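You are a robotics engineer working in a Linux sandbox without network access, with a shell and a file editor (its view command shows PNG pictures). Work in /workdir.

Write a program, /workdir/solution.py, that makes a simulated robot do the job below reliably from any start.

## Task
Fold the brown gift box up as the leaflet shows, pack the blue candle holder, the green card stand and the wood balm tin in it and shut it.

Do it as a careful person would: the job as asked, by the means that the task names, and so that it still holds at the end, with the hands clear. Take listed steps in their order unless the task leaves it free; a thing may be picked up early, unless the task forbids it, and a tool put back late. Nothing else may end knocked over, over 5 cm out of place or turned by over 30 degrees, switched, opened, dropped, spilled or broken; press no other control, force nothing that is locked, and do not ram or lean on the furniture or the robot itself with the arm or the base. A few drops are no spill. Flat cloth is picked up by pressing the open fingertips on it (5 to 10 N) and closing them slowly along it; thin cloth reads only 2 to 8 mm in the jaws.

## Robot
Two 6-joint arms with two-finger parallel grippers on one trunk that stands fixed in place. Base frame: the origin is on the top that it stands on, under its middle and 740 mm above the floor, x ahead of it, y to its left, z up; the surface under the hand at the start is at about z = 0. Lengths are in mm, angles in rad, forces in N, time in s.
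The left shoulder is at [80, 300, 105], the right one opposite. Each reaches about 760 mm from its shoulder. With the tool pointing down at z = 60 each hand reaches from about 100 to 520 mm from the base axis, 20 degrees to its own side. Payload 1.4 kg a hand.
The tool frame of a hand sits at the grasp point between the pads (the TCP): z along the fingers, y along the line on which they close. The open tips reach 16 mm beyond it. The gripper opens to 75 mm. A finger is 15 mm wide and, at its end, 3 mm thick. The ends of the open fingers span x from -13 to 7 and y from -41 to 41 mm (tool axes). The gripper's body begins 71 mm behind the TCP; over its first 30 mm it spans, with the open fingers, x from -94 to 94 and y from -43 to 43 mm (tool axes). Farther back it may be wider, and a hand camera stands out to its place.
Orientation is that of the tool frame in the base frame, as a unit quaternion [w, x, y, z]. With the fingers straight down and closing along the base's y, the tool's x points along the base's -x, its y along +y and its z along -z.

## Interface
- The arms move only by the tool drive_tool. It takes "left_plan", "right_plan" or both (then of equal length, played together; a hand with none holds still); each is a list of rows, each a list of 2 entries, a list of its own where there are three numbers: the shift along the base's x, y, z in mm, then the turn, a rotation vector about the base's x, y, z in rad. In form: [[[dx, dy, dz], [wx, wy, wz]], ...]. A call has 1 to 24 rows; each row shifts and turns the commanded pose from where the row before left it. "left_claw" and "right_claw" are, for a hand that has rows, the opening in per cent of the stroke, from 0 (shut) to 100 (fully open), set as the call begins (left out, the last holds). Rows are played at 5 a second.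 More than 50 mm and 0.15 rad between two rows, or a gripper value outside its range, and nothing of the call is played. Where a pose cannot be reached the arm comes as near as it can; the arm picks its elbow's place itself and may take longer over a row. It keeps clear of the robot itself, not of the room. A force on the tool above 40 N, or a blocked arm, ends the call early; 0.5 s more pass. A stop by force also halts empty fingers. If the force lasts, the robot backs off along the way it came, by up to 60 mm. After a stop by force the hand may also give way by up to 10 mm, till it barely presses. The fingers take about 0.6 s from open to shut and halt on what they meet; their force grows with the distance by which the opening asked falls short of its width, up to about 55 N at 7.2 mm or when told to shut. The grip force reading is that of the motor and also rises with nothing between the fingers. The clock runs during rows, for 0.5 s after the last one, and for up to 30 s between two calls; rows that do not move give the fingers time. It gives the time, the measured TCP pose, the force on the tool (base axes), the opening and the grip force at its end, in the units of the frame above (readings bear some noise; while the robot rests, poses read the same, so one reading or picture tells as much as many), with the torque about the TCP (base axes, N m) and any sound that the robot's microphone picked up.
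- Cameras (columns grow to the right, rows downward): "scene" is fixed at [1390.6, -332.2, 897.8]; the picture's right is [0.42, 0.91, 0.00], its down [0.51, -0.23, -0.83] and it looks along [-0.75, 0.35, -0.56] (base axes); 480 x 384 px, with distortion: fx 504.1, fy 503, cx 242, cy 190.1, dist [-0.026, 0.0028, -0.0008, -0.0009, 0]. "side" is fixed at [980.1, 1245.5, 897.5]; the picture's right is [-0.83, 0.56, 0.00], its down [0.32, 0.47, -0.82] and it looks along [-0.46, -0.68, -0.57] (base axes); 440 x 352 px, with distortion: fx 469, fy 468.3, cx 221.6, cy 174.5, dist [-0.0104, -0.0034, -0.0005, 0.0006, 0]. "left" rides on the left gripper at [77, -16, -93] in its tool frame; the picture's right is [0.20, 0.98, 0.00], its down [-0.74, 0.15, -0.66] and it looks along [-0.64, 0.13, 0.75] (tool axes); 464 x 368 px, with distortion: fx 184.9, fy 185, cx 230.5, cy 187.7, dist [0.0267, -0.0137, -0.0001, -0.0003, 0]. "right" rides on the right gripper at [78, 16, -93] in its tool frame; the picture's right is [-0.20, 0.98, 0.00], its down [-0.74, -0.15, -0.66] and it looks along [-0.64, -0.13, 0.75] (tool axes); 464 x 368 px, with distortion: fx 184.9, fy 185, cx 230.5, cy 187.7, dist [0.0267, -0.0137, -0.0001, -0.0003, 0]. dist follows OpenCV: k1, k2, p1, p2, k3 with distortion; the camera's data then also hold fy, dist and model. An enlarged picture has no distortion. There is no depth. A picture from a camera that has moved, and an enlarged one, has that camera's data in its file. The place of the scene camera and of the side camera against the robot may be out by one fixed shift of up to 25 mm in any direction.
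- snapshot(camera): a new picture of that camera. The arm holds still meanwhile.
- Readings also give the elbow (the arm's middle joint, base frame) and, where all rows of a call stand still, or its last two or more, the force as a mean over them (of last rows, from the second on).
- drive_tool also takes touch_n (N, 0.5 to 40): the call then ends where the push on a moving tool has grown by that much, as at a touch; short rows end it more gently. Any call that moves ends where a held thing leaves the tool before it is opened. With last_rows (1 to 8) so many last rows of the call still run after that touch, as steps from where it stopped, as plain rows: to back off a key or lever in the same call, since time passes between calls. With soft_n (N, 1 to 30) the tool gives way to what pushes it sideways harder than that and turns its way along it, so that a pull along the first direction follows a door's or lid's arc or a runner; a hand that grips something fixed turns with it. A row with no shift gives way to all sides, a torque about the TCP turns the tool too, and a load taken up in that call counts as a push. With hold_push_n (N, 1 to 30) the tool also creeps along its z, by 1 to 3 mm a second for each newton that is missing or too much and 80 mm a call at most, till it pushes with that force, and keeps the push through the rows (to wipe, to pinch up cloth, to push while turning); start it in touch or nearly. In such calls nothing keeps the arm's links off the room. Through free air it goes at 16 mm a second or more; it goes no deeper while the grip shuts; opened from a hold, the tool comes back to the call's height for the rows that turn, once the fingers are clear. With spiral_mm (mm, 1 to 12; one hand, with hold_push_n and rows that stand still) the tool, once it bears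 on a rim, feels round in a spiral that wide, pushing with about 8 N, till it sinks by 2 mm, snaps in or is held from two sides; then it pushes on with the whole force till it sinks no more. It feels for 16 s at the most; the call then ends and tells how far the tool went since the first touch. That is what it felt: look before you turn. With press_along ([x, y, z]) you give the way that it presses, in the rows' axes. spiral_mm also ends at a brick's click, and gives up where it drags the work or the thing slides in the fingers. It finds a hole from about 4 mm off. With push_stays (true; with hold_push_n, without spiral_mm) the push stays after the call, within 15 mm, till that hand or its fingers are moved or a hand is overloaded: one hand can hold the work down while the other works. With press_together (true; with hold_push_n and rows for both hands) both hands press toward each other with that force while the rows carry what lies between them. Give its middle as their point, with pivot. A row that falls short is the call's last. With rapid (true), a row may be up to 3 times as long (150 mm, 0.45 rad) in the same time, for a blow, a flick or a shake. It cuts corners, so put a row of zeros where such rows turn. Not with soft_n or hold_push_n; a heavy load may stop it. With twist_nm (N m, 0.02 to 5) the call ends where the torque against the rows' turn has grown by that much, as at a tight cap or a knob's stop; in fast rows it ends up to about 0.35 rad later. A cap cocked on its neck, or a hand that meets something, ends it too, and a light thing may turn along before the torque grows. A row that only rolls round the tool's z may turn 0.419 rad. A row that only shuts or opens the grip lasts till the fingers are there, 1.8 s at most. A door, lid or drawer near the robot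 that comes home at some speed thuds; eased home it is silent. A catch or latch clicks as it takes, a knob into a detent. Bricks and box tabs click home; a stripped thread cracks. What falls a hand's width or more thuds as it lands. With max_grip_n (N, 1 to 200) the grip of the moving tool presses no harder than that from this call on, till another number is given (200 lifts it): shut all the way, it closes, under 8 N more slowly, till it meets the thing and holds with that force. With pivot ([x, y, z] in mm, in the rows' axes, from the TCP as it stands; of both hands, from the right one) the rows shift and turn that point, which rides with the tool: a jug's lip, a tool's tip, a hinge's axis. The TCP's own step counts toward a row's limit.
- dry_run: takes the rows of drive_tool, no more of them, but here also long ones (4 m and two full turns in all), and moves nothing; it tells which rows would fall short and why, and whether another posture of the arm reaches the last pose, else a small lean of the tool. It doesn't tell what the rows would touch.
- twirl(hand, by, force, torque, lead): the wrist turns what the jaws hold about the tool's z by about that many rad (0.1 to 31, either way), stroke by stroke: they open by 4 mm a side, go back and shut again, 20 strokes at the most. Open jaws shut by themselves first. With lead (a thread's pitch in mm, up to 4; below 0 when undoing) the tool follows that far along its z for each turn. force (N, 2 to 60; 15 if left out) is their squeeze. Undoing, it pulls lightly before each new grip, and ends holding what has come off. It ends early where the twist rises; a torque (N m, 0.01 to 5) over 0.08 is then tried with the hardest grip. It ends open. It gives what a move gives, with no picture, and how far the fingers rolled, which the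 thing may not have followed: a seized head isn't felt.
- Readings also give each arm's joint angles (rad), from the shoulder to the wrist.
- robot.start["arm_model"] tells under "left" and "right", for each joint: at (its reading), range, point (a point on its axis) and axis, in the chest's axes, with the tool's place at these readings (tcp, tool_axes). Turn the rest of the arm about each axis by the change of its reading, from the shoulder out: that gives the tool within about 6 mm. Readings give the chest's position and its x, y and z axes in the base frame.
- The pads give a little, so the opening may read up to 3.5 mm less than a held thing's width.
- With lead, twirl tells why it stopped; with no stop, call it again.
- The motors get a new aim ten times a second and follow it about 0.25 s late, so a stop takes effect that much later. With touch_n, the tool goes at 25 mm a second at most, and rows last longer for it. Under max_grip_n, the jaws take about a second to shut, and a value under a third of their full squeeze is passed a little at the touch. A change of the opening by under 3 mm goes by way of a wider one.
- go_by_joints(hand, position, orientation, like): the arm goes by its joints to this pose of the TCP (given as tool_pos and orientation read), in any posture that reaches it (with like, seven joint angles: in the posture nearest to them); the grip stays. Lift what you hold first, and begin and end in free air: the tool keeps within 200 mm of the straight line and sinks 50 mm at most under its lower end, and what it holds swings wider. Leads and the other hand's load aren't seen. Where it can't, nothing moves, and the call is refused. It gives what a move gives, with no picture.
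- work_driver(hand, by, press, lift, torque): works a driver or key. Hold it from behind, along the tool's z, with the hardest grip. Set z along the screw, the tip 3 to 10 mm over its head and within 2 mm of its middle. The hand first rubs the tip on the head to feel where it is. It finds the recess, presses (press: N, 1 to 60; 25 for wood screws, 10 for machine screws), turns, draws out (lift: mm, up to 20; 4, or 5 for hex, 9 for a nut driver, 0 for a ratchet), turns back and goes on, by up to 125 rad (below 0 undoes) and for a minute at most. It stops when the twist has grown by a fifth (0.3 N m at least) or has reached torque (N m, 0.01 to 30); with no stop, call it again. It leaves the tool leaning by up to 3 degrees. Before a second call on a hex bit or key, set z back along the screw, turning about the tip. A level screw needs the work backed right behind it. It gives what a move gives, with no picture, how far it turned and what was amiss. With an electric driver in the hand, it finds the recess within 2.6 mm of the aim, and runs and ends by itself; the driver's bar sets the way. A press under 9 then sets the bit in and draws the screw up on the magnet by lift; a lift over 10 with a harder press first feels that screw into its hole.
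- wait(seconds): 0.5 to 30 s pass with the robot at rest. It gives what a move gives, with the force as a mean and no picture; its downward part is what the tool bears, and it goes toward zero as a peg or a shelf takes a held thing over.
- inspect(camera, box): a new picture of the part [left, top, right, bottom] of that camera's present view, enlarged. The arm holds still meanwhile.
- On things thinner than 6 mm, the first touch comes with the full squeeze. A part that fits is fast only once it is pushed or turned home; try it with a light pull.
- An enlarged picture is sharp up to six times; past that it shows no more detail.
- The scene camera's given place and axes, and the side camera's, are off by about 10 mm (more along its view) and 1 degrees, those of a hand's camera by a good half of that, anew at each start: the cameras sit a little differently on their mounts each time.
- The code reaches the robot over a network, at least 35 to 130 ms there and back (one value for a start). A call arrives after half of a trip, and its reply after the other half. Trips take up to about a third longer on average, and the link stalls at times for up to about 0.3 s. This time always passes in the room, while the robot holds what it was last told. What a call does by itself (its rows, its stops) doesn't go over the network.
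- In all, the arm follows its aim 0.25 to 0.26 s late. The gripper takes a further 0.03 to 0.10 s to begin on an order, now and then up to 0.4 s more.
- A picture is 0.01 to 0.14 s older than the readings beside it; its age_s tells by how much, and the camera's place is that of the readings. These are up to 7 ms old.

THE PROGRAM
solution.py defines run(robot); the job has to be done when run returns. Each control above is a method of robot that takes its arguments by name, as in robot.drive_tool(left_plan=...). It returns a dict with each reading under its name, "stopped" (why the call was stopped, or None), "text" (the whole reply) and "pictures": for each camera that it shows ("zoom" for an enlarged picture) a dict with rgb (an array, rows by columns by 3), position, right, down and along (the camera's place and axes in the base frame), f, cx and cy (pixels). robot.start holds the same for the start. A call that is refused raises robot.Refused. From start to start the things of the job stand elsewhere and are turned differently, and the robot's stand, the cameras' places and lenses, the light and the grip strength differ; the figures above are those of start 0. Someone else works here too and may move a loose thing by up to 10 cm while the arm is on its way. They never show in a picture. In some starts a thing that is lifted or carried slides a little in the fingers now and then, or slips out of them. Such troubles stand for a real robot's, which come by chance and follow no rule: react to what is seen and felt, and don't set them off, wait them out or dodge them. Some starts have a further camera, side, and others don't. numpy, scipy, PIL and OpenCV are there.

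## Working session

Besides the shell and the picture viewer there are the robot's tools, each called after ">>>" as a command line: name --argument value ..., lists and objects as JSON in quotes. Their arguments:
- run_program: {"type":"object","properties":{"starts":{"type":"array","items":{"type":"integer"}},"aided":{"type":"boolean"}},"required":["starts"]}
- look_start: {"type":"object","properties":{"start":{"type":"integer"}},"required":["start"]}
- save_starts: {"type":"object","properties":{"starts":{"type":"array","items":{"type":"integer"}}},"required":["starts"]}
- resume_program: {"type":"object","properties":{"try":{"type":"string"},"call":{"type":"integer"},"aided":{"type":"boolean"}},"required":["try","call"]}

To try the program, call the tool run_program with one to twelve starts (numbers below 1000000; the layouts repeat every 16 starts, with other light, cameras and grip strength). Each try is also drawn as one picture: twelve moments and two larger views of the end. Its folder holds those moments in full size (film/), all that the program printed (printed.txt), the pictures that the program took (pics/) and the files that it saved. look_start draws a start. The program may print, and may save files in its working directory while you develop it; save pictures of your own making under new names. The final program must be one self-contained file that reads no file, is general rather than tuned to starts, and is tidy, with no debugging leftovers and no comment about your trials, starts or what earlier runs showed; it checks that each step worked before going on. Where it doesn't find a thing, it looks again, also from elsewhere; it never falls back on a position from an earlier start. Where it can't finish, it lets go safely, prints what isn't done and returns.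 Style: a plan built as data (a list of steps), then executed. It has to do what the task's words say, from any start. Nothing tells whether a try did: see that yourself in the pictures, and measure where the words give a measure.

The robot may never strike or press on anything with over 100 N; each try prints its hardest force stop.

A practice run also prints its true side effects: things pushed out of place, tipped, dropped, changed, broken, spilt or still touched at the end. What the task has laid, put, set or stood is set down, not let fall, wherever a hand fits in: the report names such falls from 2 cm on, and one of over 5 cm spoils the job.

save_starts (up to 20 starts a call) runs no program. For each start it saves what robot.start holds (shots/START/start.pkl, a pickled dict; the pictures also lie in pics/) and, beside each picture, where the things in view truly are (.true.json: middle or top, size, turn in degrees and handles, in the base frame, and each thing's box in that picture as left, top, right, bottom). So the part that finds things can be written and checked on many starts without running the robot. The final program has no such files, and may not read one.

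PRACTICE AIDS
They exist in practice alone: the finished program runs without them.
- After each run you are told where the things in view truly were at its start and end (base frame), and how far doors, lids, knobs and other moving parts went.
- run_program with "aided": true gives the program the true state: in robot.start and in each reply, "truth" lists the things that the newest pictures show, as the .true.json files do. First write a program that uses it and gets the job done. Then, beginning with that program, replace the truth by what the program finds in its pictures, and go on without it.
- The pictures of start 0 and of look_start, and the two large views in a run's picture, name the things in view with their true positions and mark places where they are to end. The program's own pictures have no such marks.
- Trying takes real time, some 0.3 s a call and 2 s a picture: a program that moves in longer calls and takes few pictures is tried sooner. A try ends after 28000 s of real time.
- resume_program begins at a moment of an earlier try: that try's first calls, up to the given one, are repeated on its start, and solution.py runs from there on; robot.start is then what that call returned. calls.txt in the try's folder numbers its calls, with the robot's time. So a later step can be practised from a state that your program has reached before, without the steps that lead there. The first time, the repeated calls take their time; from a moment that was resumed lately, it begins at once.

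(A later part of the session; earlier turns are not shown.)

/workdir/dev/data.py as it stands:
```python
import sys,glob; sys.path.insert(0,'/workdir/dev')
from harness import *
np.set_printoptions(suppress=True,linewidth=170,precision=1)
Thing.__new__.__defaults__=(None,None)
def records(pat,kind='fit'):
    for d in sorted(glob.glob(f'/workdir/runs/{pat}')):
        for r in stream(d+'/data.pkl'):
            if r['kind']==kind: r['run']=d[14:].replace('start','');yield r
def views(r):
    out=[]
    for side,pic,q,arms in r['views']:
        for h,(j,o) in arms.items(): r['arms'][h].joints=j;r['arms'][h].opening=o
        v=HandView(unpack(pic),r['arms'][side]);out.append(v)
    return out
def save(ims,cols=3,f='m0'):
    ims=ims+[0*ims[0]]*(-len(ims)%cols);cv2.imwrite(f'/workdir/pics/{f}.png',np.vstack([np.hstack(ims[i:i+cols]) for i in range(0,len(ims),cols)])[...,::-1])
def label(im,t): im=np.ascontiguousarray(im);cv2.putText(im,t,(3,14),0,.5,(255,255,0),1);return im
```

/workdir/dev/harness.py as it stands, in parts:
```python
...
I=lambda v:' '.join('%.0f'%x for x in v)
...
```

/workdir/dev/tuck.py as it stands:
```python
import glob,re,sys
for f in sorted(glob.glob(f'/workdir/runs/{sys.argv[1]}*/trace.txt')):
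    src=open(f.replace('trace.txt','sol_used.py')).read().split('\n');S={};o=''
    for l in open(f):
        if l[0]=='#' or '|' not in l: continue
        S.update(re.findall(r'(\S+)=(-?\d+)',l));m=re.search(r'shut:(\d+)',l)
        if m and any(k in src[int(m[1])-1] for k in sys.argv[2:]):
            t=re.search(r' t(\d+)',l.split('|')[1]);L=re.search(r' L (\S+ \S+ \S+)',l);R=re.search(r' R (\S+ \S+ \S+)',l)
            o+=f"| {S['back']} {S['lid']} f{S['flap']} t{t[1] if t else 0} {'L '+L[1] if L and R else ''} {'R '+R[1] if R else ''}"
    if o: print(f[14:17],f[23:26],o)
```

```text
truly, parts that move: brown gift box front wall turns from 90 (shut) to 0 (open) degrees: -0 at the start, -2.3 to 90.6 on the way, 89.4 at the end; brown gift box wall top turns from 90 (shut) to 0 (open) degrees: -0 at the start, -0.4 to 98.8 on the way, 90.3 at the end; brown gift box right side turns from 90 (shut) to 0 (open) degrees: 0 at the start, 0 to 149.4 on the way, 89.2 at the end; brown gift box right front ear turns from 90 (shut) to 0 (open) degrees: -0 at the start, -27.4 to 159.1 on the way, 89.6 at the end; brown gift box inner wall turns from 90 (shut) to 0 (open) degrees: 0 at the start, -0.2 to 109.6 on the way, 88.9 at the end; brown gift box left side turns from 90 (shut) to 0 (open) degrees: 0 at the start, 0 to 149.1 on the way, 89.3 at the end; brown gift box left front ear turns from 90 (shut) to 0 (open) degrees: -0 at the start, -25.9 to 164 on the way, 89.6 at the end; brown gift box back wall turns from 90 (shut) to 0 (open) degrees: -0 at the start, -1.4 to 90.5 on the way, 90.5 at the end

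start 156: the program ran to its end; ended at 1420 s after 907 calls; force stops 3, the hardest at 40 N; side effects: none; picture: runs/077_start156/film.png
truly, at the start (base frame, mm): brown gift box middle [295.0, 246.0, 2.0], turned 110.0 degrees; blue candle holder middle [317.0, -15.0, 14.0], turned 85.0 degrees; brown gift box inside top [293.0, 246.0, 3.0], turned 110.0 degrees; green card stand middle [401.0, -22.0, 14.0], turned 85.0 degrees; wood balm tin middle [486.0, -29.0, 14.0], turned 85.0 degrees; folded green t-shirt middle [455.0, -245.0, 31.0], turned 91.0 degrees; brown gift box front wall middle [394.0, 283.0, 2.0], turned to -0.0 degrees (shut 90.0, open 0.0); brown gift box wall top middle [421.0, 293.0, 2.0], turned to 0.0 degrees (shut 90.0, open 0.0); brown gift box inner wall middle [446.0, 303.0, 2.0], turned to 0.0 degrees (shut 90.0, open 0.0); folded green t-shirt middle [445.0, -249.0, 10.0], turned 89.0 degrees; brown gift box right front ear middle [357.0, 388.0, 2.0], turned to -0.0 degrees (shut 90.0, open 0.0); brown gift box left front ear middle [434.0, 180.0, 2.0], turned to -0.0 degrees (shut 90.0, open 0.0); brown gift box right side middle [256.0, 351.0, 2.0], turned to -0.0 degrees (shut 90.0, open 0.0); brown gift box left side middle [333.0, 142.0, 2.0], turned to -0.0 degrees (shut 90.0, open 0.0); blue t-shirt middle [208.0, -283.0, 31.0], its own corners (two of the hem, then the upper outer ends) [[285.0, -276.0, 1.0], [213.0, -286.0, 1.0], [157.0, -182.0, 1.0], [262.0, -358.0, 1.0]], the middle of its top edge [123.0, -259.0, 5.0], 20% lying open; brown gift box back wall middle [195.0, 209.0, 2.0], turned to -0.0 degrees (shut 90.0, open 0.0)
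truly, at the end (base frame, mm): brown gift box middle [306.0, 232.0, 2.0], turned -86.0 degrees; green card stand middle [303.0, 268.0, 13.0], turned -177.0 degrees; wood balm tin middle [347.0, 199.0, 13.0], turned 134.0 degrees; brown gift box lid middle [311.0, 233.0, 50.0], turned to 89.7 degrees (shut 90.0, open 0.0); brown gift box left lid wing middle [302.0, 315.0, 31.0], turned to 87.7 degrees (shut 90.0, open 0.0); brown gift box left side middle [300.0, 319.0, 26.0], turned to 89.2 degrees (shut 90.0, open 0.0); brown gift box wall top middle [228.0, 227.0, 51.0], turned to 90.3 degrees (shut 90.0, open 0.0); brown gift box left back ear middle [379.0, 297.0, 26.0], turned to 91.9 degrees (shut 90.0, open 0.0); brown gift box left front ear middle [224.0, 285.0, 26.0], turned to 89.6 degrees (shut 90.0, open 0.0); brown gift box lid flap middle [235.0, 228.0, 30.0], turned to 90.5 degrees (shut 90.0, open 0.0); brown gift box back wall middle [387.0, 238.0, 26.0], turned to 90.5 degrees (shut 90.0, open 0.0); brown gift box inner wall middle [232.0, 228.0, 26.0], turned to 88.8 degrees (shut 90.0, open 0.0); brown gift box front wall middle [224.0, 227.0, 26.0], turned to 89.4 degrees (shut 90.0, open 0.0); blue t-shirt middle [208.0, -283.0, 31.0], its own corners (two of the hem, then the upper outer ends) [[285.0, -276.0, 1.0], [213.0, -286.0, 1.0], [157.0, -182.0, 1.0], [262.0, -358.0, 1.0]], the middle of its top edge [123.0, -259.0, 5.0], 20% lying open; folded green t-shirt middle [455.0, -245.0, 31.0], turned 91.0 degrees; folded green t-shirt middle [445.0, -249.0, 10.0], turned 89.0 degrees
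truly, parts that move: brown gift box front wall turns from 90 (shut) to 0 (open) degrees: -0 at the start, -1.6 to 90.7 on the way, 89.4 at the end; brown gift box wall top turns from 90 (shut) to 0 (open) degrees: 0 at the start, -0.2 to 98.8 on the way, 90.3 at the end; brown gift box inner wall turns from 90 (shut) to 0 (open) degrees: 0 at the start, -0.1 to 108.9 on the way, 88.8 at the end; brown gift box right front ear turns from 90 (shut) to 0 (open) degrees: -0 at the start, -27.3 to 160.1 on the way, 89.6 at the end; brown gift box left front ear turns from 90 (shut) to 0 (open) degrees: -0 at the start, -20.9 to 164 on the way, 89.6 at the end; brown gift box right side turns from 90 (shut) to 0 (open) degrees: -0 at the start, -0 to 149.6 on the way, 89.2 at the end; brown gift box left side turns from 90 (shut) to 0 (open) degrees: -0 at the start, -0 to 147.3 on the way, 89.2 at the end; brown gift box back wall turns from 90 (shut) to 0 (open) degrees: -0 at the start, -1.7 to 90.5 on the way, 90.5 at the end

start 157: the program ran to its end; ended at 1225 s after 783 calls; force stops 0; side effects: none; picture: runs/077_start157/film.png
truly, at the start (base frame, mm): brown gift box middle [448.0, 233.0, 2.0], turned 83.0 degrees; blue candle holder middle [328.0, -23.0, 14.0], turned 86.0 degrees; brown gift box inside top [446.0, 233.0, 3.0], turned 83.0 degrees; green card stand middle [413.0, -29.0, 14.0], turned 86.0 degrees; wood balm tin middle [498.0, -34.0, 14.0], turned 86.0 degrees; folded green t-shirt middle [455.0, -245.0, 31.0], turned 91.0 degrees; folded green t-shirt middle [445.0, -249.0, 10.0], turned 89.0 degrees; brown gift box right back ear middle [356.0, 355.0, 2.0], turned to 0.0 degrees (shut 90.0, open 0.0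); brown gift box back wall middle [342.0, 245.0, 2.0], turned to -0.0 degrees (shut 90.0, open 0.0); brown gift box right side middle [461.0, 343.0, 2.0], turned to 0.0 degrees (shut 90.0, open 0.0); brown gift box right lid wing middle [251.0, 357.0, 2.0], turned to 0.0 degrees (shut 90.0, open 0.0); brown gift box lid middle [242.0, 256.0, 2.0], turned to 0.0 degrees (shut 90.0, open 0.0); brown gift box right front ear middle [567.0, 330.0, 2.0], turned to -0.0 degrees (shut 90.0, open 0.0); brown gift box front wall middle [554.0, 220.0, 2.0], turned to -0.0 degrees (shut 90.0, open 0.0); brown gift box left back ear middle [330.0, 134.0, 2.0], turned to 0.0 degrees (shut 90.0, open 0.0); brown gift box left side middle [435.0, 122.0, 2.0], turned to 0.0 degrees (shut 90.0, open 0.0)
truly, at the end (base frame, mm): brown gift box middle [308.0, 227.0, 2.0], turned -87.0 degrees; blue candle holder middle [284.0, 191.0, 13.0], turned 120.0 degrees; brown gift box inside top [310.0, 227.0, 3.0], turned -87.0 degrees; green card stand middle [306.0, 264.0, 13.0], turned -179.0 degrees; wood balm tin middle [350.0, 196.0, 13.0], turned 135.0 degrees; brown gift box lid middle [313.0, 227.0, 50.0], turned to 90.2 degrees (shut 90.0, open 0.0); brown gift box left lid wing middle [305.0, 309.0, 31.0], turned to 87.7 degrees (shut 90.0, open 0.0); brown gift box left side middle [303.0, 313.0, 26.0], turned to 89.2 degrees (shut 90.0, open 0.0); brown gift box left back ear middle [382.0, 290.0, 26.0], turned to 91.7 degrees (shut 90.0, open 0.0); brown gift box wall top middle [230.0, 222.0, 51.0], turned to 89.2 degrees (shut 90.0, open 0.0); brown gift box left front ear middle [227.0, 280.0, 26.0], turned to 89.6 degrees (shut 90.0, open 0.0); brown gift box lid flap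 middle [237.0, 222.0, 29.0], turned to 90.1 degrees (shut 90.0, open 0.0); brown gift box back wall middle [390.0, 231.0, 26.0], turned to 90.5 degrees (shut 90.0, open 0.0); folded green t-shirt middle [455.0, -245.0, 31.0], turned 91.0 degrees; brown gift box inner wall middle [234.0, 222.0, 26.0], turned to 89.9 degrees (shut 90.0, open 0.0); brown gift box front wall middle [227.0, 222.0, 26.0], turned to 89.4 degrees (shut 90.0, open 0.0)
truly, parts that move: brown gift box right back ear turns from 90 (shut) to 0 (open) degrees: 0 at the start, -27.7 to 172 on the way, 90 at the end; brown gift box back wall turns from 90 (shut) to 0 (open) degrees: -0 at the start, -1.2 to 90.5 on the way, 90.5 at the end; brown gift box right side turns from 90 (shut) to 0 (open) degrees: 0 at the start, 0 to 149.4 on the way, 89.2 at the end; brown gift box right lid wing turns from 90 (shut) to 0 (open) degrees: 0 at the start, 0 to 172 on the way, 103.4 at the end; brown gift box lid turns from 90 (shut) to 0 (open) degrees: 0 at the start, -0.6 to 90.2 on the way, 90.2 at the end; brown gift box right front ear turns from 90 (shut) to 0 (open) degrees: -0 at the start, -27.6 to 159.1 on the way, 89.6 at the end; brown gift box front wall turns from 90 (shut) to 0 (open) degrees: -0 at the start, -2 to 90.6 on the way, 89.4 at the end; brown gift box left back ear turns from 90 (shut) to 0 (open) degrees: 0 at the start, -25.3 to 172 on the way, 91.7 at the end

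start 158: the program ran to its end; ended at 1305 s after 807 calls; force stops 0; side effects: none; picture: runs/077_start158/film.png
truly, at the start (base frame, mm): brown gift box middle [356.0, 238.0, 2.0], turned 83.0 degrees; blue candle holder middle [323.0, -16.0, 14.0], turned 85.0 degrees; brown gift box inside top [354.0, 239.0, 3.0], turned 83.0 degrees; green card stand middle [408.0, -23.0, 14.0], turned 85.0 degrees; wood balm tin middle [493.0, -29.0, 14.0], turned 85.0 degrees; folded green t-shirt middle [455.0, -245.0, 31.0], turned 91.0 degrees; folded green t-shirt middle [445.0, -249.0, 10.0], turned 89.0 degrees; brown gift box right side middle [370.0, 349.0, 2.0], turned to 0.0 degrees (shut 90.0, open 0.0); brown gift box right front ear middle [476.0, 335.0, 2.0], turned to -0.0 degrees (shut 90.0, open 0.0); brown gift box front wall middle [462.0, 225.0, 2.0], turned to -0.0 degrees (shut 90.0, open 0.0); brown gift box wall top middle [489.0, 222.0, 2.0], turned to -0.0 degrees (shut 90.0, open 0.0); brown gift box inner wall middle [517.0, 218.0, 2.0], turned to 0.0 degrees (shut 90.0, open 0.0); brown gift box right back ear middle [265.0, 361.0, 2.0], turned to 0.0 degrees (shut 90.0, open 0.0); brown gift box back wall middle [251.0, 251.0, 2.0], turned to -0.0 degrees (shut 90.0, open 0.0); blue t-shirt middle [208.0, -283.0, 31.0], its own corners (two of the hem, then the upper outer ends) [[285.0, -276.0, 1.0], [213.0, -286.0, 1.0], [157.0, -182.0, 1.0], [262.0, -358.0, 1.0]], the middle of its top edge [123.0, -259.0, 5.0], 20% lying open; brown gift box left side middle [343.0, 128.0, 2.0], turned to 0.0 degrees (shut 90.0, open 0.0)
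truly, at the end (base frame, mm): brown gift box middle [303.0, 225.0, 2.0], turned -87.0 degrees; blue candle holder middle [278.0, 189.0, 13.0], turned 119.0 degrees; brown gift box inside top [304.0, 225.0, 3.0], turned -87.0 degrees; green card stand middle [299.0, 262.0, 13.0], turned -177.0 degrees; wood balm tin middle [344.0, 195.0, 13.0], turned 119.0 degrees; brown gift box lid middle [307.0, 226.0, 49.0], turned to 90.6 degrees (shut 90.0, open 0.0); brown gift box wall top middle [224.0, 222.0, 51.0], turned to 90.0 degrees (shut 90.0, open 0.0); brown gift box right lid wing middle [308.0, 148.0, 31.0], turned to 103.4 degrees (shut 90.0, open 0.0); brown gift box lid flap middle [231.0, 222.0, 28.0], turned to 89.6 degrees (shut 90.0, open 0.0); brown gift box inner wall middle [228.0, 222.0, 26.0], turned to 89.2 degrees (shut 90.0, open 0.0); brown gift box right front ear middle [227.0, 164.0, 26.0], turned to 89.6 degrees (shut 90.0, open 0.0); brown gift box front wall middle [221.0, 222.0, 26.0], turned to 89.4 degrees (shut 90.0, open 0.0); brown gift box right side middle [307.0, 139.0, 26.0], turned to 89.2 degrees (shut 90.0, open 0.0); brown gift box left front ear middle [222.0, 279.0, 26.0], turned to 89.6 degrees (shut 90.0, open 0.0); blue t-shirt middle [208.0, -283.0, 31.0], its own corners (two of the hem, then the upper outer ends) [[285.0, -276.0, 1.0], [213.0, -286.0, 1.0], [157.0, -182.0, 1.0], [262.0, -358.0, 1.0]], the middle of its top edge [123.0, -259.0, 5.0], 20% lying open; brown gift box left lid wing middle [301.0, 308.0, 30.0], turned to 87.8 degrees (shut 90.0, open 0.0)
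truly, parts that move: brown gift box right side turns from 90 (shut) to 0 (open) degrees: 0 at the start, 0 to 149.9 on the way, 89.2 at the end; brown gift box right front ear turns from 90 (shut) to 0 (open) degrees: -0 at the start, -27.9 to 156.6 on the way, 89.6 at the end; brown gift box front wall turns from 90 (shut) to 0 (open) degrees: -0 at the start, -3 to 90.9 on the way, 89.4 at the end; brown gift box wall top turns from 90 (shut) to 0 (open) degrees: -0 at the start, -0.2 to 97.5 on the way, 90 at the end; brown gift box inner wall turns from 90 (shut) to 0 (open) degrees: 0 at the start, -0.1 to 107.5 on the way, 89.2 at the end; brown gift box right back ear turns from 90 (shut) to 0 (open) degrees: 0 at the start, -28 to 172 on the way, 90.2 at the end; brown gift box back wall turns from 90 (shut) to 0 (open) degrees: -0 at the start, -1.3 to 90.5 on the way, 90.3 at the end; brown gift box left side turns from 90 (shut) to 0 (open) degrees: 0 at the start, 0 to 146.9 on the way, 89.3 at the end

start 159: the program ran to its end; ended at 1327 s after 860 calls; force stops 1, the hardest at 40 N; side effects: none; picture: runs/077_start159/film.png
truly, at the start (base frame, mm): brown gift box middle [369.0, 266.0, 2.0], turned 115.0 degrees; blue candle holder middle [273.0, -15.0, 14.0], turned 88.0 degrees; brown gift box inside top [367.0, 266.0, 3.0], turned 115.0 degrees; green card stand middle [358.0, -17.0, 14.0], turned 88.0 degrees; wood balm tin middle [443.0, -19.0, 14.0], turned 88.0 degrees; folded green t-shirt middle [455.0, -245.0, 31.0], turned 91.0 degrees; folded green t-shirt middle [445.0, -249.0, 10.0], turned 89.0 degrees; brown gift box front wall middle [465.0, 312.0, 2.0], turned to -0.0 degrees (shut 90.0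, open 0.0); brown gift box wall top middle [490.0, 324.0, 2.0], turned to -0.0 degrees (shut 90.0, open 0.0); brown gift box right side middle [321.0, 367.0, 2.0], turned to 0.0 degrees (shut 90.0, open 0.0); brown gift box right front ear middle [419.0, 413.0, 2.0], turned to -0.0 degrees (shut 90.0, open 0.0); brown gift box inner wall middle [515.0, 335.0, 2.0], turned to 0.0 degrees (shut 90.0, open 0.0); brown gift box left side middle [416.0, 166.0, 2.0], turned to 0.0 degrees (shut 90.0, open 0.0); brown gift box left front ear middle [513.0, 212.0, 2.0], turned to -0.0 degrees (shut 90.0, open 0.0); brown gift box back wall middle [273.0, 221.0, 2.0], turned to -0.0 degrees (shut 90.0, open 0.0); blue t-shirt middle [208.0, -283.0, 31.0], its own corners (two of the hem, then the upper outer ends) [[285.0, -276.0, 1.0], [213.0, -286.0, 1.0], [157.0, -182.0, 1.0], [262.0, -358.0, 1.0]], the middle of its top edge [123.0, -259.0, 5.0], 20% lying open
truly, at the end (base frame, mm): brown gift box middle [301.0, 221.0, 2.0], turned -87.0 degrees; brown gift box inside top [303.0, 222.0, 3.0], turned -87.0 degrees; green card stand middle [303.0, 257.0, 13.0], turned -177.0 degrees; wood balm tin middle [343.0, 189.0, 13.0], turned 137.0 degrees; brown gift box lid middle [306.0, 222.0, 50.0], turned to 89.8 degrees (shut 90.0, open 0.0); brown gift box wall top middle [223.0, 218.0, 51.0], turned to 89.3 degrees (shut 90.0, open 0.0); brown gift box right lid wing middle [306.0, 144.0, 32.0], turned to 103.4 degrees (shut 90.0, open 0.0); brown gift box lid flap middle [230.0, 218.0, 30.0], turned to 90.5 degrees (shut 90.0, open 0.0); brown gift box inner wall middle [227.0, 218.0, 26.0], turned to 89.8 degrees (shut 90.0, open 0.0); brown gift box right front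 ear middle [226.0, 160.0, 26.0], turned to 89.6 degrees (shut 90.0, open 0.0); brown gift box right side middle [305.0, 135.0, 26.0], turned to 89.2 degrees (shut 90.0, open 0.0); brown gift box front wall middle [220.0, 218.0, 26.0], turned to 89.4 degrees (shut 90.0, open 0.0); blue t-shirt middle [208.0, -283.0, 31.0], its own corners (two of the hem, then the upper outer ends) [[285.0, -276.0, 1.0], [213.0, -286.0, 1.0], [157.0, -182.0, 1.0], [262.0, -358.0, 1.0]], the middle of its top edge [123.0, -259.0, 5.0], 20% lying open; brown gift box left front ear middle [221.0, 275.0, 26.0], turned to 89.6 degrees (shut 90.0, open 0.0); brown gift box left lid wing middle [299.0, 304.0, 31.0], turned to 87.7 degrees (shut 90.0, open 0.0); brown gift box right back ear middle [382.0, 166.0, 26.0], turned to 90.0 degrees (shut 90.0, open 0.0)
truly, parts that move: brown gift box front wall turns from 90 (shut) to 0 (open) degrees: -0 at the start, -1.2 to 90.6 on the way, 89.4 at the end; brown gift box wall top turns from 90 (shut) to 0 (open) degrees: -0 at the start, -0.2 to 98.3 on the way, 89.3 at the end; brown gift box right side turns from 90 (shut) to 0 (open) degrees: 0 at the start, 0 to 150.2 on the way, 89.2 at the end; brown gift box right front ear turns from 90 (shut) to 0 (open) degrees: -0 at the start, -28.7 to 162.1 on the way, 89.6 at the end; brown gift box inner wall turns from 90 (shut) to 0 (open) degrees: 0 at the start, -0.1 to 109.6 on the way, 89.8 at the end; brown gift box left side turns from 90 (shut) to 0 (open) degrees: 0 at the start, 0 to 149 on the way, 89.2 at the end; brown gift box left front ear turns from 90 (shut) to 0 (open) degrees: -0 at the start, -25.7 to 164.3 on the way, 89.6 at the end; brown gift box back wall turns from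 90 (shut) to 0 (open) degrees: -0 at the start, -1.4 to 90.5 on the way, 90.5 at the end

start 160: the program ran to its end; ended at 1292 s after 820 calls; force stops 0; side effects: none; picture: runs/077_start160/film.png
truly, at the start (base frame, mm): brown gift box middle [383.0, 250.0, 2.0], turned 94.0 degrees; blue candle holder middle [334.0, -29.0, 14.0], turned 89.0 degrees; brown gift box inside top [381.0, 250.0, 3.0], turned 94.0 degrees; green card stand middle [419.0, -31.0, 14.0], turned 89.0 degrees; wood balm tin middle [504.0, -33.0, 14.0], turned 89.0 degrees; folded green t-shirt middle [455.0, -245.0, 31.0], turned 91.0 degrees; folded green t-shirt middle [445.0, -249.0, 10.0], turned 89.0 degrees; brown gift box right side middle [375.0, 361.0, 2.0], turned to 0.0 degrees (shut 90.0, open 0.0); brown gift box front wall middle [489.0, 258.0, 2.0], turned to -0.0 degrees (shut 90.0, open 0.0); brown gift box right front ear middle [482.0, 368.0, 2.0], turned to -0.0 degrees (shut 90.0, open 0.0); brown gift box wall top middle [517.0, 260.0, 2.0], turned to -0.0 degrees (shut 90.0, open 0.0); brown gift box back wall middle [277.0, 243.0, 2.0], turned to -0.0 degrees (shut 90.0, open 0.0); brown gift box right back ear middle [270.0, 353.0, 2.0], turned to 0.0 degrees (shut 90.0, open 0.0); brown gift box inner wall middle [544.0, 261.0, 2.0], turned to 0.0 degrees (shut 90.0, open 0.0); brown gift box left side middle [391.0, 139.0, 2.0], turned to 0.0 degrees (shut 90.0, open 0.0); blue t-shirt middle [208.0, -283.0, 31.0], its own corners (two of the hem, then the upper outer ends) [[285.0, -276.0, 1.0], [213.0, -286.0, 1.0], [157.0, -182.0, 1.0], [262.0, -358.0, 1.0]], the middle of its top edge [123.0, -259.0, 5.0], 20% lying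 open
truly, at the end (base frame, mm): brown gift box middle [301.0, 222.0, 2.0], turned -85.0 degrees; blue candle holder middle [276.0, 186.0, 13.0], turned 123.0 degrees; brown gift box inside top [303.0, 222.0, 3.0], turned -85.0 degrees; green card stand middle [295.0, 257.0, 13.0], turned -177.0 degrees; wood balm tin middle [338.0, 192.0, 13.0], turned 124.0 degrees; brown gift box lid middle [305.0, 223.0, 49.0], turned to 90.4 degrees (shut 90.0, open 0.0); brown gift box wall top middle [223.0, 215.0, 51.0], turned to 89.5 degrees (shut 90.0, open 0.0); brown gift box right lid wing middle [309.0, 145.0, 31.0], turned to 103.4 degrees (shut 90.0, open 0.0); brown gift box lid flap middle [230.0, 216.0, 28.0], turned to 89.9 degrees (shut 90.0, open 0.0); brown gift box inner wall middle [226.0, 216.0, 26.0], turned to 89.6 degrees (shut 90.0, open 0.0); brown gift box right side middle [309.0, 136.0, 26.0], turned to 89.2 degrees (shut 90.0, open 0.0); brown gift box right front ear middle [228.0, 158.0, 26.0], turned to 89.6 degrees (shut 90.0, open 0.0); brown gift box front wall middle [219.0, 215.0, 26.0], turned to 89.4 degrees (shut 90.0, open 0.0); blue t-shirt middle [208.0, -283.0, 31.0], its own corners (two of the hem, then the upper outer ends) [[285.0, -276.0, 1.0], [213.0, -286.0, 1.0], [157.0, -182.0, 1.0], [262.0, -358.0, 1.0]], the middle of its top edge [123.0, -259.0, 5.0], 20% lying open; brown gift box left front ear middle [218.0, 273.0, 26.0], turned to 89.6 degrees (shut 90.0, open 0.0); brown gift box right back ear middle [384.0, 170.0, 26.0], turned to 90.1 degrees (shut 90.0, open 0.0)
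truly, parts that move: brown gift box right side turns from 90 (shut) to 0 (open) degrees: 0 at the start, 0 to 149.3 on the way, 89.2 at the end; brown gift box front wall turns from 90 (shut) to 0 (open) degrees: -0 at the start, -1.7 to 90.8 on the way, 89.4 at the end; brown gift box right front ear turns from 90 (shut) to 0 (open) degrees: -0 at the start, -27.1 to 159.7 on the way, 89.6 at the end; brown gift box wall top turns from 90 (shut) to 0 (open) degrees: -0 at the start, -0.2 to 98.4 on the way, 89.5 at the end; brown gift box back wall turns from 90 (shut) to 0 (open) degrees: -0 at the start, -1.7 to 90.5 on the way, 90.5 at the end; brown gift box right back ear turns from 90 (shut) to 0 (open) degrees: 0 at the start, -27.2 to 172 on the way, 90.1 at the end; brown gift box inner wall turns from 90 (shut) to 0 (open) degrees: 0 at the start, -0.1 to 110 on the way, 89.6 at the end; brown gift box left side turns from 90 (shut) to 0 (open) degrees: 0 at the start, 0 to 146.8 on the way, 89.3 at the end

start 161: the program ran to its end; ended at 1390 s after 869 calls; force stops 0; side effects: none; picture: runs/077_start161/film.png
truly, at the start (base frame, mm): brown gift box middle [344.0, 231.0, 2.0], turned 86.0 degrees; blue candle holder middle [379.0, -5.0, 14.0], turned -91.0 degrees; brown gift box inside top [342.0, 231.0, 3.0], turned 86.0 degrees; green card stand middle [294.0, -4.0, 14.0], turned -91.0 degrees; wood balm tin middle [209.0, -3.0, 14.0], turned -91.0 degrees; folded green t-shirt middle [455.0, -245.0, 31.0], turned 91.0 degrees; folded green t-shirt middle [445.0, -249.0, 10.0], turned 89.0 degrees; brown gift box right side middle [350.0, 342.0, 2.0], turned to 0.0 degrees (shut 90.0, open 0.0); brown gift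 box right front ear middle [458.0, 335.0, 2.0], turned to -0.0 degrees (shut 90.0, open 0.0); brown gift box front wall middle [450.0, 225.0, 2.0], turned to -0.0 degrees (shut 90.0, open 0.0); brown gift box wall top middle [477.0, 223.0, 2.0], turned to -0.0 degrees (shut 90.0, open 0.0); brown gift box inner wall middle [505.0, 221.0, 2.0], turned to 0.0 degrees (shut 90.0, open 0.0); brown gift box right back ear middle [245.0, 348.0, 2.0], turned to 0.0 degrees (shut 90.0, open 0.0); brown gift box back wall middle [238.0, 238.0, 2.0], turned to -0.0 degrees (shut 90.0, open 0.0); blue t-shirt middle [208.0, -283.0, 31.0], its own corners (two of the hem, then the upper outer ends) [[285.0, -276.0, 1.0], [213.0, -286.0, 1.0], [157.0, -182.0, 1.0], [262.0, -358.0, 1.0]], the middle of its top edge [123.0, -259.0, 5.0], 20% lying open; brown gift box left side middle [337.0, 120.0, 2.0], turned to 0.0 degrees (shut 90.0, open 0.0)
truly, at the end (base frame, mm): brown gift box middle [301.0, 227.0, 2.0], turned -87.0 degrees; blue candle holder middle [274.0, 189.0, 13.0], turned -57.0 degrees; green card stand middle [300.0, 262.0, 13.0], turned 5.0 degrees; brown gift box lid middle [306.0, 227.0, 50.0], turned to 90.1 degrees (shut 90.0, open 0.0); brown gift box left lid wing middle [299.0, 310.0, 31.0], turned to 87.7 degrees (shut 90.0, open 0.0); brown gift box left side middle [297.0, 314.0, 26.0], turned to 89.2 degrees (shut 90.0, open 0.0); brown gift box wall top middle [223.0, 223.0, 51.0], turned to 88.8 degrees (shut 90.0, open 0.0); brown gift box left back ear middle [375.0, 290.0, 26.0], turned to 92.2 degrees (shut 90.0, open 0.0); brown gift box left front ear middle [220.0, 280.0, 26.0], turned to 89.6 degrees (shut 90.0, open 0.0); brown gift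 box lid flap middle [230.0, 223.0, 29.0], turned to 90.2 degrees (shut 90.0, open 0.0); brown gift box back wall middle [383.0, 231.0, 26.0], turned to 90.4 degrees (shut 90.0, open 0.0); brown gift box inner wall middle [227.0, 223.0, 27.0], turned to 90.3 degrees (shut 90.0, open 0.0); brown gift box front wall middle [220.0, 223.0, 26.0], turned to 89.4 degrees (shut 90.0, open 0.0); blue t-shirt middle [208.0, -283.0, 31.0], its own corners (two of the hem, then the upper outer ends) [[285.0, -276.0, 1.0], [213.0, -286.0, 1.0], [157.0, -182.0, 1.0], [262.0, -358.0, 1.0]], the middle of its top edge [123.0, -259.0, 5.0], 20% lying open; folded green t-shirt middle [455.0, -245.0, 31.0], turned 91.0 degrees; folded green t-shirt middle [445.0, -249.0, 10.0], turned 89.0 degrees
truly, parts that move: brown gift box right side turns from 90 (shut) to 0 (open) degrees: 0 at the start, 0 to 149.7 on the way, 89.2 at the end; brown gift box right front ear turns from 90 (shut) to 0 (open) degrees: -0 at the start, -27.8 to 160.6 on the way, 89.6 at the end; brown gift box front wall turns from 90 (shut) to 0 (open) degrees: -0 at the start, -2.8 to 90.6 on the way, 89.4 at the end; brown gift box wall top turns from 90 (shut) to 0 (open) degrees: -0 at the start, -0.2 to 97.6 on the way, 88.8 at the end; brown gift box inner wall turns from 90 (shut) to 0 (open) degrees: 0 at the start, -0.1 to 107.7 on the way, 90.3 at the end; brown gift box right back ear turns from 90 (shut) to 0 (open) degrees: 0 at the start, -27.9 to 172 on the way, 90.7 at the end; brown gift box back wall turns from 90 (shut) to 0 (open) degrees: -0 at the start, -1.3 to 90.5 on the way, 90.4 at the end; brown gift box left side turns from 90 (shut) to 0 (open) degrees: 0 at the start, 0 to 148.2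 on the way, 89.2 at the end

start 162: the program ran to its end; ended at 1293 s after 815 calls; force stops 0; side effects: none; picture: runs/077_start162/film.png
truly, at the start (base frame, mm): brown gift box middle [465.0, 265.0, 2.0], turned 89.0 degrees; blue candle holder middle [344.0, -30.0, 14.0], turned -102.0 degrees; brown gift box inside top [463.0, 265.0, 3.0], turned 89.0 degrees; green card stand middle [261.0, -12.0, 14.0], turned -102.0 degrees; wood balm tin middle [178.0, 6.0, 14.0], turned -102.0 degrees; folded green t-shirt middle [455.0, -245.0, 31.0], turned 91.0 degrees; folded green t-shirt middle [445.0, -249.0, 10.0], turned 89.0 degrees; brown gift box back wall middle [359.0, 268.0, 2.0], turned to -0.0 degrees (shut 90.0, open 0.0); brown gift box right back ear middle [362.0, 379.0, 2.0], turned to 0.0 degrees (shut 90.0, open 0.0); brown gift box right side middle [467.0, 376.0, 2.0], turned to 0.0 degrees (shut 90.0, open 0.0); brown gift box lid middle [258.0, 270.0, 2.0], turned to 0.0 degrees (shut 90.0, open 0.0); brown gift box left back ear middle [357.0, 157.0, 2.0], turned to 0.0 degrees (shut 90.0, open 0.0); brown gift box left side middle [462.0, 154.0, 2.0], turned to 0.0 degrees (shut 90.0, open 0.0); brown gift box right lid wing middle [257.0, 371.0, 2.0], turned to 0.0 degrees (shut 90.0, open 0.0); blue t-shirt middle [208.0, -283.0, 31.0], its own corners (two of the hem, then the upper outer ends) [[285.0, -276.0, 1.0], [213.0, -286.0, 1.0], [157.0, -182.0, 1.0], [262.0, -358.0, 1.0]], the middle of its top edge [123.0, -259.0, 5.0], 20% lying open; brown gift box front wall middle [571.0, 263.0, 2.0], turned to -0.0 degrees (shut 90.0, open 0.0)
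truly, at the end (base frame, mm): brown gift box middle [292.0, 215.0, 2.0], turned -89.0 degrees; blue candle holder middle [266.0, 176.0, 13.0], turned -58.0 degrees; brown gift box inside top [293.0, 215.0, 3.0], turned -89.0 degrees; green card stand middle [294.0, 248.0, 13.0], turned 3.0 degrees; wood balm tin middle [336.0, 179.0, 13.0], turned -39.0 degrees; brown gift box lid middle [296.0, 216.0, 49.0], turned to 90.9 degrees (shut 90.0, open 0.0); brown gift box wall top middle [213.0, 214.0, 51.0], turned to 89.4 degrees (shut 90.0, open 0.0); brown gift box right lid wing middle [295.0, 138.0, 30.0], turned to 103.4 degrees (shut 90.0, open 0.0); brown gift box lid flap middle [220.0, 214.0, 27.0], turned to 89.4 degrees (shut 90.0, open 0.0); brown gift box inner wall middle [217.0, 214.0, 26.0], turned to 89.8 degrees (shut 90.0, open 0.0); brown gift box right front ear middle [214.0, 156.0, 26.0], turned to 89.6 degrees (shut 90.0, open 0.0); brown gift box right side middle [293.0, 129.0, 26.0], turned to 89.3 degrees (shut 90.0, open 0.0); brown gift box front wall middle [210.0, 214.0, 26.0], turned to 89.4 degrees (shut 90.0, open 0.0); blue t-shirt middle [208.0, -283.0, 31.0], its own corners (two of the hem, then the upper outer ends) [[285.0, -276.0, 1.0], [213.0, -286.0, 1.0], [157.0, -182.0, 1.0], [262.0, -358.0, 1.0]], the middle of its top edge [123.0, -259.0, 5.0], 20% lying open; brown gift box left front ear middle [212.0, 272.0, 26.0], turned to 89.6 degrees (shut 90.0, open 0.0); brown gift box right back ear middle [371.0, 158.0, 26.0], turned to 90.0 degrees (shut 90.0, open 0.0)
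truly, parts that move: brown gift box back wall turns from 90 (shut) to 0 (open) degrees: -0 at the start, -1.6 to 90.5 on the way, 90.5 at the end; brown gift box right back ear turns from 90 (shut) to 0 (open) degrees: 0 at the start, -27.7 to 172 on the way, 90 at the end; brown gift box right side turns from 90 (shut) to 0 (open) degrees: 0 at the start, 0 to 149.4 on the way, 89.3 at the end; brown gift box lid turns from 90 (shut) to 0 (open) degrees: 0 at the start, -0.9 to 90.9 on the way, 90.9 at the end; brown gift box left back ear turns from 90 (shut) to 0 (open) degrees: 0 at the start, -26.1 to 172 on the way, 92.3 at the end; brown gift box left side turns from 90 (shut) to 0 (open) degrees: 0 at the start, 0 to 149 on the way, 89.4 at the end; brown gift box right lid wing turns from 90 (shut) to 0 (open) degrees: 0 at the start, 0 to 172 on the way, 103.4 at the end; brown gift box front wall turns from 90 (shut) to 0 (open) degrees: -0 at the start, -2 to 90.6 on the way, 89.4 at the end
```

```bash
cd /workdir; ./e 077; python3 dev/tuck.py 077 'tuck(self.on_flap, st'
```

```text
== runs/077_start154 steps: 0 1x3 3 4x2 5 6 7 8 9 10 12 14 15 16 17x2 18x3 19x2 20 21 22 23 24 
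  sight 678 blue candle holder 1 242 -48 14 0.66 -2 -1
  glance 790 0.67 334  ERR 0 -1 0 {'flap': -7, 'w-': 20}
  glance 795 0.52 307  ERR 1 -0 1 {'flap': -7, 'w-': 18}
  glance 804 0.65 254  ERR 1 0 1 {'flap': -7, 'w+': 8}
  share 829 0.54 322  ERR -1 -2 -0 {'w-': -7}
24 bring n829 | 314 225 -175 back=90 flap=90 lid=90 w+=103 w-=88 ERR -1 -2 -0 {'w-': -7}
DONE
real 2182 cpu 74
== runs/077_start155 steps: 0 1x2 3 4x2 5 6 7 8 9 10 12 14 16 17x2 18x3 19x3 20 21 22 23x2 24 
  > pack the wood balm tin: the left hand missed the wood balm tin
23 pack n762 | 325 214 -172  ERR -1 -1 0 {'flap': -19}
23 pack n793 | 325 214 -172  ERR -1 -2 0 {'flap': -21}
DONE
real 2304 cpu 76
== runs/077_start156 steps: 0 1x2 3 4x3 5 6 7 8 9 10 12 14 15 16 17x2 18x5 19x3 20 21 22 23 24 
  !! 528 crease:992 (left hand):  40 N 
  !! 558 crease:992 (left hand):  40 N 
  !! 606 crease:992 (left hand):  40 N 
  share 900 0.52 291  ERR -1 -5 -0 {'w+': -8, 'w-': 14}
24 bring n907 | 306 232 -176 back=90 flap=90 lid=90 w+=103 w-=88 ERR -1 -1 -1 {'flap': -22, 'be+': -12, 'w-': 15}
DONE
real 2241 cpu 79
== runs/077_start157 steps: 0 1x2 3 4x2 5 6 7 8 9 10 12 14 15 16 17x2 18x2 19x2 20 21 22 23 24 
17 crease n500 | 243 225 -142 w+=72 ERR -4 -1 -1 {}
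  glance 737 0.66 296  ERR -2 -1 -0 {'w-': 8}
  share 776 0.52 267  ERR -2 -3 0 {'w+': -8, 'w-': 18}
  share 783 0.54 623  ERR -2 -2 0 {'be+': -9}
24 bring n783 | 308 227 -177 back=90 flap=90 lid=90 w+=103 w-=88 ERR -2 -2 0 {'be+': -9}
DONE
real 2000 cpu 76
== runs/077_start158 steps: 0 1x3 3 4x2 5 6 7 8 9 10 12 14 15 16 17x2 18x2 19x3 20 21 22 23 24 
  sight 656 blue candle holder 1 326 -19 14 0.66 -2 1
  glance 755 0.71 226  ERR 1 -2 1 {'flap': -8, 'w+': 8}
  glance 768 0.64 307  ERR -0 -0 1 {'flap': -8, 'w-': 14}
  share 807 0.53 302  ERR -2 -1 -0 {'flap': -14, 'w+': -8, 'w-': 18}
24 bring n807 | 303 225 -177 back=90 flap=90 lid=91 w+=103 w-=88 ERR -2 -1 -0 {'flap': -14, 'w+': -8, 'w-': 18}
DONE
real 2043 cpu 67
== runs/077_start159 steps: 0 1x2 3 4x2 5 6 7 8 9 10 12 14 15 16 17x3 18x3 19x2 20 21 22x2 23 24 
  !! 467 crease:992 (left hand):  40 N 
  sight 671 blue candle holder 1 279 -16 14 0.66 -4 -2
  glance 821 0.67 337  ERR -1 -1 1 {'w-': 20}
  glance 826 0.52 276  ERR 1 1 -0 {'w-': 19}
  share 860 0.56 348  ERR -0 0 -0 {'flap': -15, 'w-': 19}
24 bring n860 | 301 221 -177 back=90 flap=90 lid=90 w+=103 w-=88 ERR -0 0 -0 {'flap': -15, 'w-': 19}
DONE
real 2060 cpu 76
== runs/077_start160 steps: 0 1x2 3 4x2 5 6 7 8 9 10 12 14 15 16 17x2 18x3 19x3 20 21 22 23 24 
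  glance 768 0.65 273  ERR 1 -4 -0 {}
  glance 781 0.62 342  ERR 2 3 0 {'w-': 12}
  glance 786 0.62 391  ERR 1 -1 -0 {'w+': 8}
  glance 795 0.62 240  ERR 1 -3 0 {'w+': 8}
  share 820 0.58 353  ERR -2 -0 0 {'w+': -9, 'w-': 19}
24 bring n820 | 301 222 -175 back=90 flap=90 lid=90 w+=103 w-=88 ERR -2 -0 0 {'w+': -9, 'w-': 19}
DONE
real 2048 cpu 71
== runs/077_start161 steps: 0 1x3 3 4x3 5 6 7 8 9 10 12 14 15 16 17x2 18x3 19x3 20 21 22 23 24 
1 crease n144 | 339 228 -3 s-=70 ERR -1 -5 -1 {}
22 pack n763 | 316 214 -171  ERR -1 0 -1 {'flap': -16}
23 pack n794 | 316 214 -171  ERR -1 -1 -1 {'flap': -16}
  glance 810 0.63 276  ERR 1 -1 0 {'flap': -7, 'w+': 7}
  share 862 0.51 264  ERR -0 -1 -0 {'flap': -15, 'w-': 17}
24 bring n869 | 301 227 -177 back=90 flap=90 lid=90 w+=103 w-=88 ERR -1 -0 -1 {'flap': -17, 'be+': -10, 'w-': 18}
DONE
real 2207 cpu 81
== runs/077_start162 steps: 0 1x2 3 4x2 5 6 7 8 9 10 12 14 15 16 17x2 18x3 19x2 20 21 22 23 24 
  share 126 0.51 390  ERR -1 -7 0 {}
23 pack n747 | 308 212 -171  ERR -1 -2 -0 {'flap': -17}
  glance 763 0.62 240  ERR 1 -4 1 {'w-': -8}
24 bring n815 | 292 215 -179 back=90 flap=89 lid=91 w+=103 w-=88 ERR -2 -1 0 {'w+': -9}
DONE
real 2009 cpu 72
== runs/077_start179 steps: 0 1x2 2 3 4x2 5 6 7 8 9 10 12 14 15 16 17x2 18x4 19x2 20 21 22x2 23 24 
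  !! 572 crease:992 (left hand):  40 N 
  glance 892 0.58 309  ERR 1 2 1 {'w-': 12}
24 bring n931 | 308 221 -174 back=90 flap=90 lid=90 w+=103 w-=88 ERR -1 -1 0 {'flap': -18, 'w+': -9, 'w-': 17}
DONE
real 3026 cpu 76
077 154 | 90 77 f114 t2 L 3 -2 -1 R -1 -1 3
077 155 | 90 78 f110 t1 L 3 -1 0 R -1 0 2
077 156 | 90 78 f109 t1 L 3 -2 -0 R -0 -1 2
077 157 | 90 77 f114 t1 L 3 -2 0 R 0 -0 3
077 158 | 90 78 f104 t0 L 3 -2 -1 R -1 -1 2
077 159 | 90 77 f115 t1 L 2 -2 0 R -0 0 3
077 160 | 90 78 f114 t1 L 2 -2 -0 R -1 -0 2
077 161 | 90 78 f110 t1 L 4 -2 -1 R -2 0 2
077 162 | 90 78 f113 t0 L 3 -2 -1 R 1 -0 2
077 179 | 90 78 f114 t1 L 1 -1 0 R 0 -0 3
```

View /workdir/runs/077_start179/film.png

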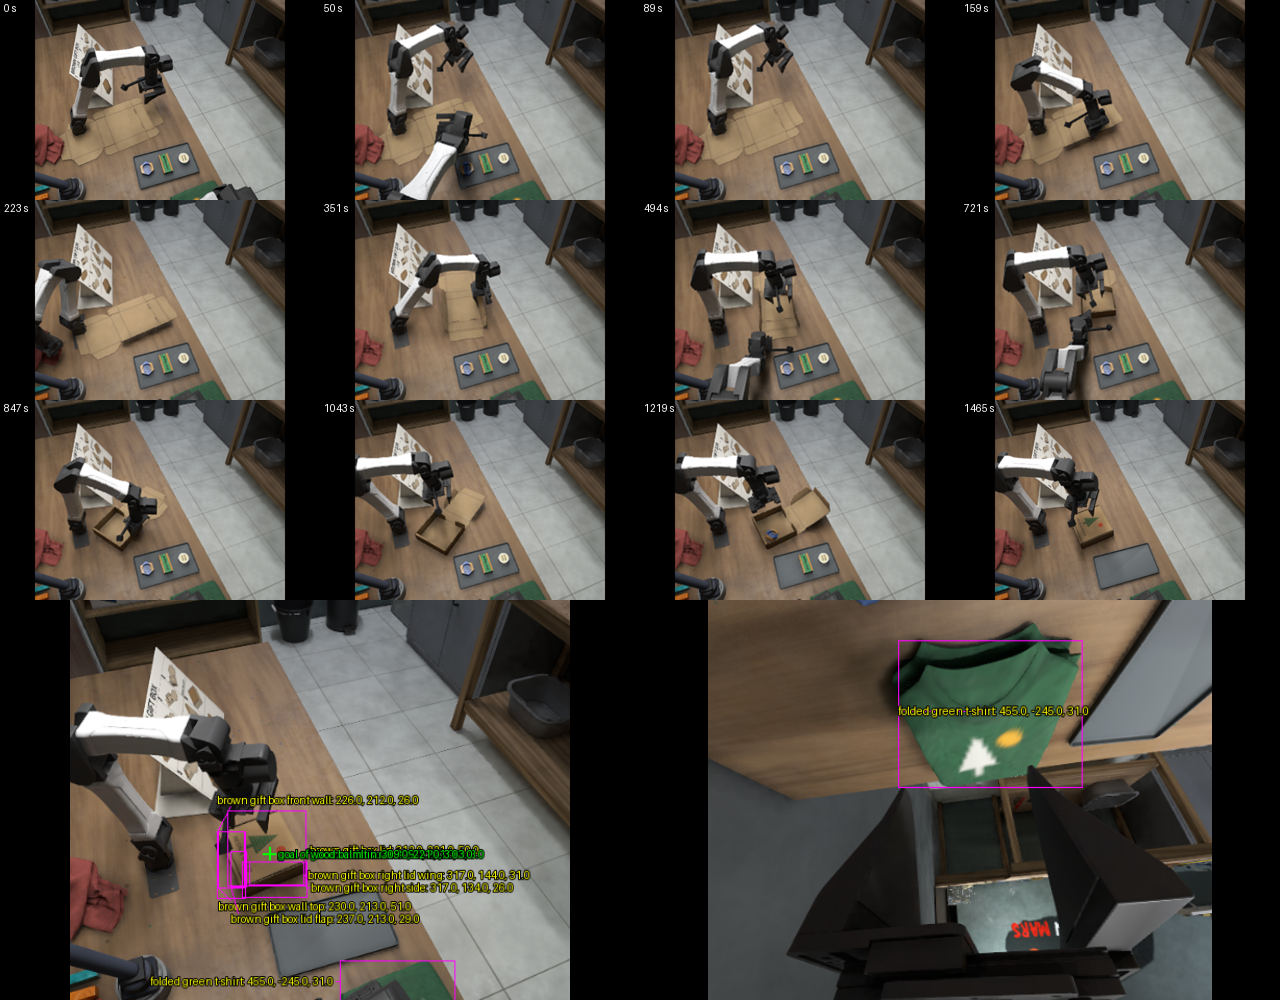

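```bash
cd /workdir; grep -E "^2[123] " runs/077_start159/out.txt runs/077_start179/out.txt | cut -c1-120; cd dev; cat > items.py <<'E'
from data import *
for r in records(sys.argv[1],'find'):
    if len(r['views'])>1 or r['args'][0].startswith('blue'):
        print(r['run'],r['n'],r['where'],r['args'][0][:5],len(r['views']),' | '.join(f"{k[:5]} {I(t['centre'])} y{t.get('yaw',0):.0f} t{t.get('tilt',0):.0f}" for k,t in sorted(r['things'].items()) if k[-3:] in('der','and','tin')))
E
python3 items.py 077_start159; python3 items.py 077_start179
```

```text
runs/077_start159/out.txt:21 pack the blue candle h n692 t1090 c3 | 316 212 -171  ERR -1 -1 -1 {'flap': -8}
runs/077_start159/out.txt:22 pack the green card st n730 t1138 c5 | 316 212 -171 
runs/077_start159/out.txt:22 pack the green card st n761 t1184 c3 | 316 212 -171  ERR -1 -1 -1 {'flap': -7}
runs/077_start159/out.txt:23 pack the wood balm tin n792 t1226 c2 | 316 212 -171  ERR -1 -1 -1 {'flap': -8}
runs/077_start179/out.txt:21 pack the blue candle h n763 t1225 c3 | 323 213 -171 
runs/077_start179/out.txt:22 pack the green card st n801 t1275 c4 | 323 213 -171 
runs/077_start179/out.txt:22 pack the green card st n832 t1320 c3 | 323 213 -171  ERR -0 -1 0 {'flap': -9}
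runs/077_start179/out.txt:23 pack the wood balm tin n863 t1364 c2 | 323 213 -171  ERR -1 -1 0 {'flap': -9}
077_159 668 pack:1365 find:1336 blue  2 blue  274 -18 14 y89 t0 | green 359 -19 14 y89 t0 | wood  444 -20 14 y89 t0
077_159 671 pack:1365 hover:1356 blue  1 blue  274 -18 14 y89 t0 | green 359 -19 14 y89 t0 | wood  444 -20 14 y89 t0
077_159 685 pack:1380 transfer:1395 blue  2 blue  295 177 13 y128 t0 | green 359 -19 14 y89 t0 | wood  444 -20 14 y89 t0
077_159 699 pack:1365 find:1336 green 2 blue  295 177 13 y128 t0 | green 359 -19 14 y89 t0 | wood  444 -20 14 y89 t0
077_159 702 pack:1365 hover:1356 blue  1 blue  295 177 13 y128 t0 | green 359 -19 14 y89 t0 | wood  444 -20 14 y89 t0
077_159 737 pack:1365 find:1336 green 2 blue  295 177 13 y128 t0 | green 360 -20 14 y90 t0 | wood  444 -20 14 y89 t0
077_159 740 pack:1365 hover:1356 blue  1 blue  295 177 13 y128 t0 | green 360 -20 14 y90 t0 | wood  444 -20 14 y89 t0
077_159 754 pack:1380 transfer:1395 green 2 blue  295 177 13 y128 t0 | green 313 251 13 y-171 t0 | wood  444 -20 14 y89 t0
077_159 768 pack:1365 find:1336 wood  2 blue  295 177 13 y128 t0 | green 313 251 13 y-171 t0 | wood  444 -20 14 y89 t0
077_159 771 pack:1365 hover:1356 blue  1 blue  295 177 13 y128 t0 | green 313 251 13 y-171 t0 | wood  444 -20 14 y89 t0
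077_159 785 pack:1380 transfer:1395 wood  2 blue  295 177 13 y128 t0 | green 313 251 13 y-171 t0 | wood  359 186 13 y143 t0
077_179 739 pack:1365 find:1336 blue  2 blue  315 -10 14 y86 t0 | green 399 -16 14 y86 t0 | wood  484 -22 14 y86 t0
077_179 742 pack:1365 hover:1356 blue  1 blue  315 -10 14 y86 t0 | green 399 -16 14 y86 t0 | wood  484 -22 14 y86 t0
077_179 756 pack:1380 transfer:1395 blue  2 blue  300 176 13 y126 t0 | green 399 -16 14 y86 t0 | wood  484 -22 14 y86 t0
077_179 770 pack:1365 find:1336 green 2 blue  300 176 13 y126 t0 | green 399 -16 14 y86 t0 | wood  484 -22 14 y86 t0
077_179 773 pack:1365 hover:1356 blue  1 blue  300 176 13 y126 t0 | green 399 -16 14 y86 t0 | wood  484 -22 14 y86 t0
077_179 808 pack:1365 find:1336 green 2 blue  300 176 13 y126 t0 | green 404 -13 14 y96 t0 | wood  484 -22 14 y86 t0
077_179 811 pack:1365 hover:1356 blue  1 blue  300 176 13 y126 t0 | green 404 -13 14 y96 t0 | wood  484 -22 14 y86 t0
077_179 825 pack:1380 transfer:1395 green 2 blue  300 176 13 y126 t0 | green 317 249 13 y-172 t0 | wood  484 -22 14 y86 t0
077_179 839 pack:1365 find:1336 wood  2 blue  300 176 13 y126 t0 | green 317 249 13 y-172 t0 | wood  484 -22 14 y86 t0
077_179 842 pack:1365 hover:1356 blue  1 blue  300 176 13 y126 t0 | green 317 249 13 y-172 t0 | wood  484 -22 14 y86 t0
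077_179 856 pack:1380 transfer:1395 wood  2 blue  300 176 13 y126 t0 | green 317 249 13 y-172 t0 | wood  366 184 13 y125 t0
```

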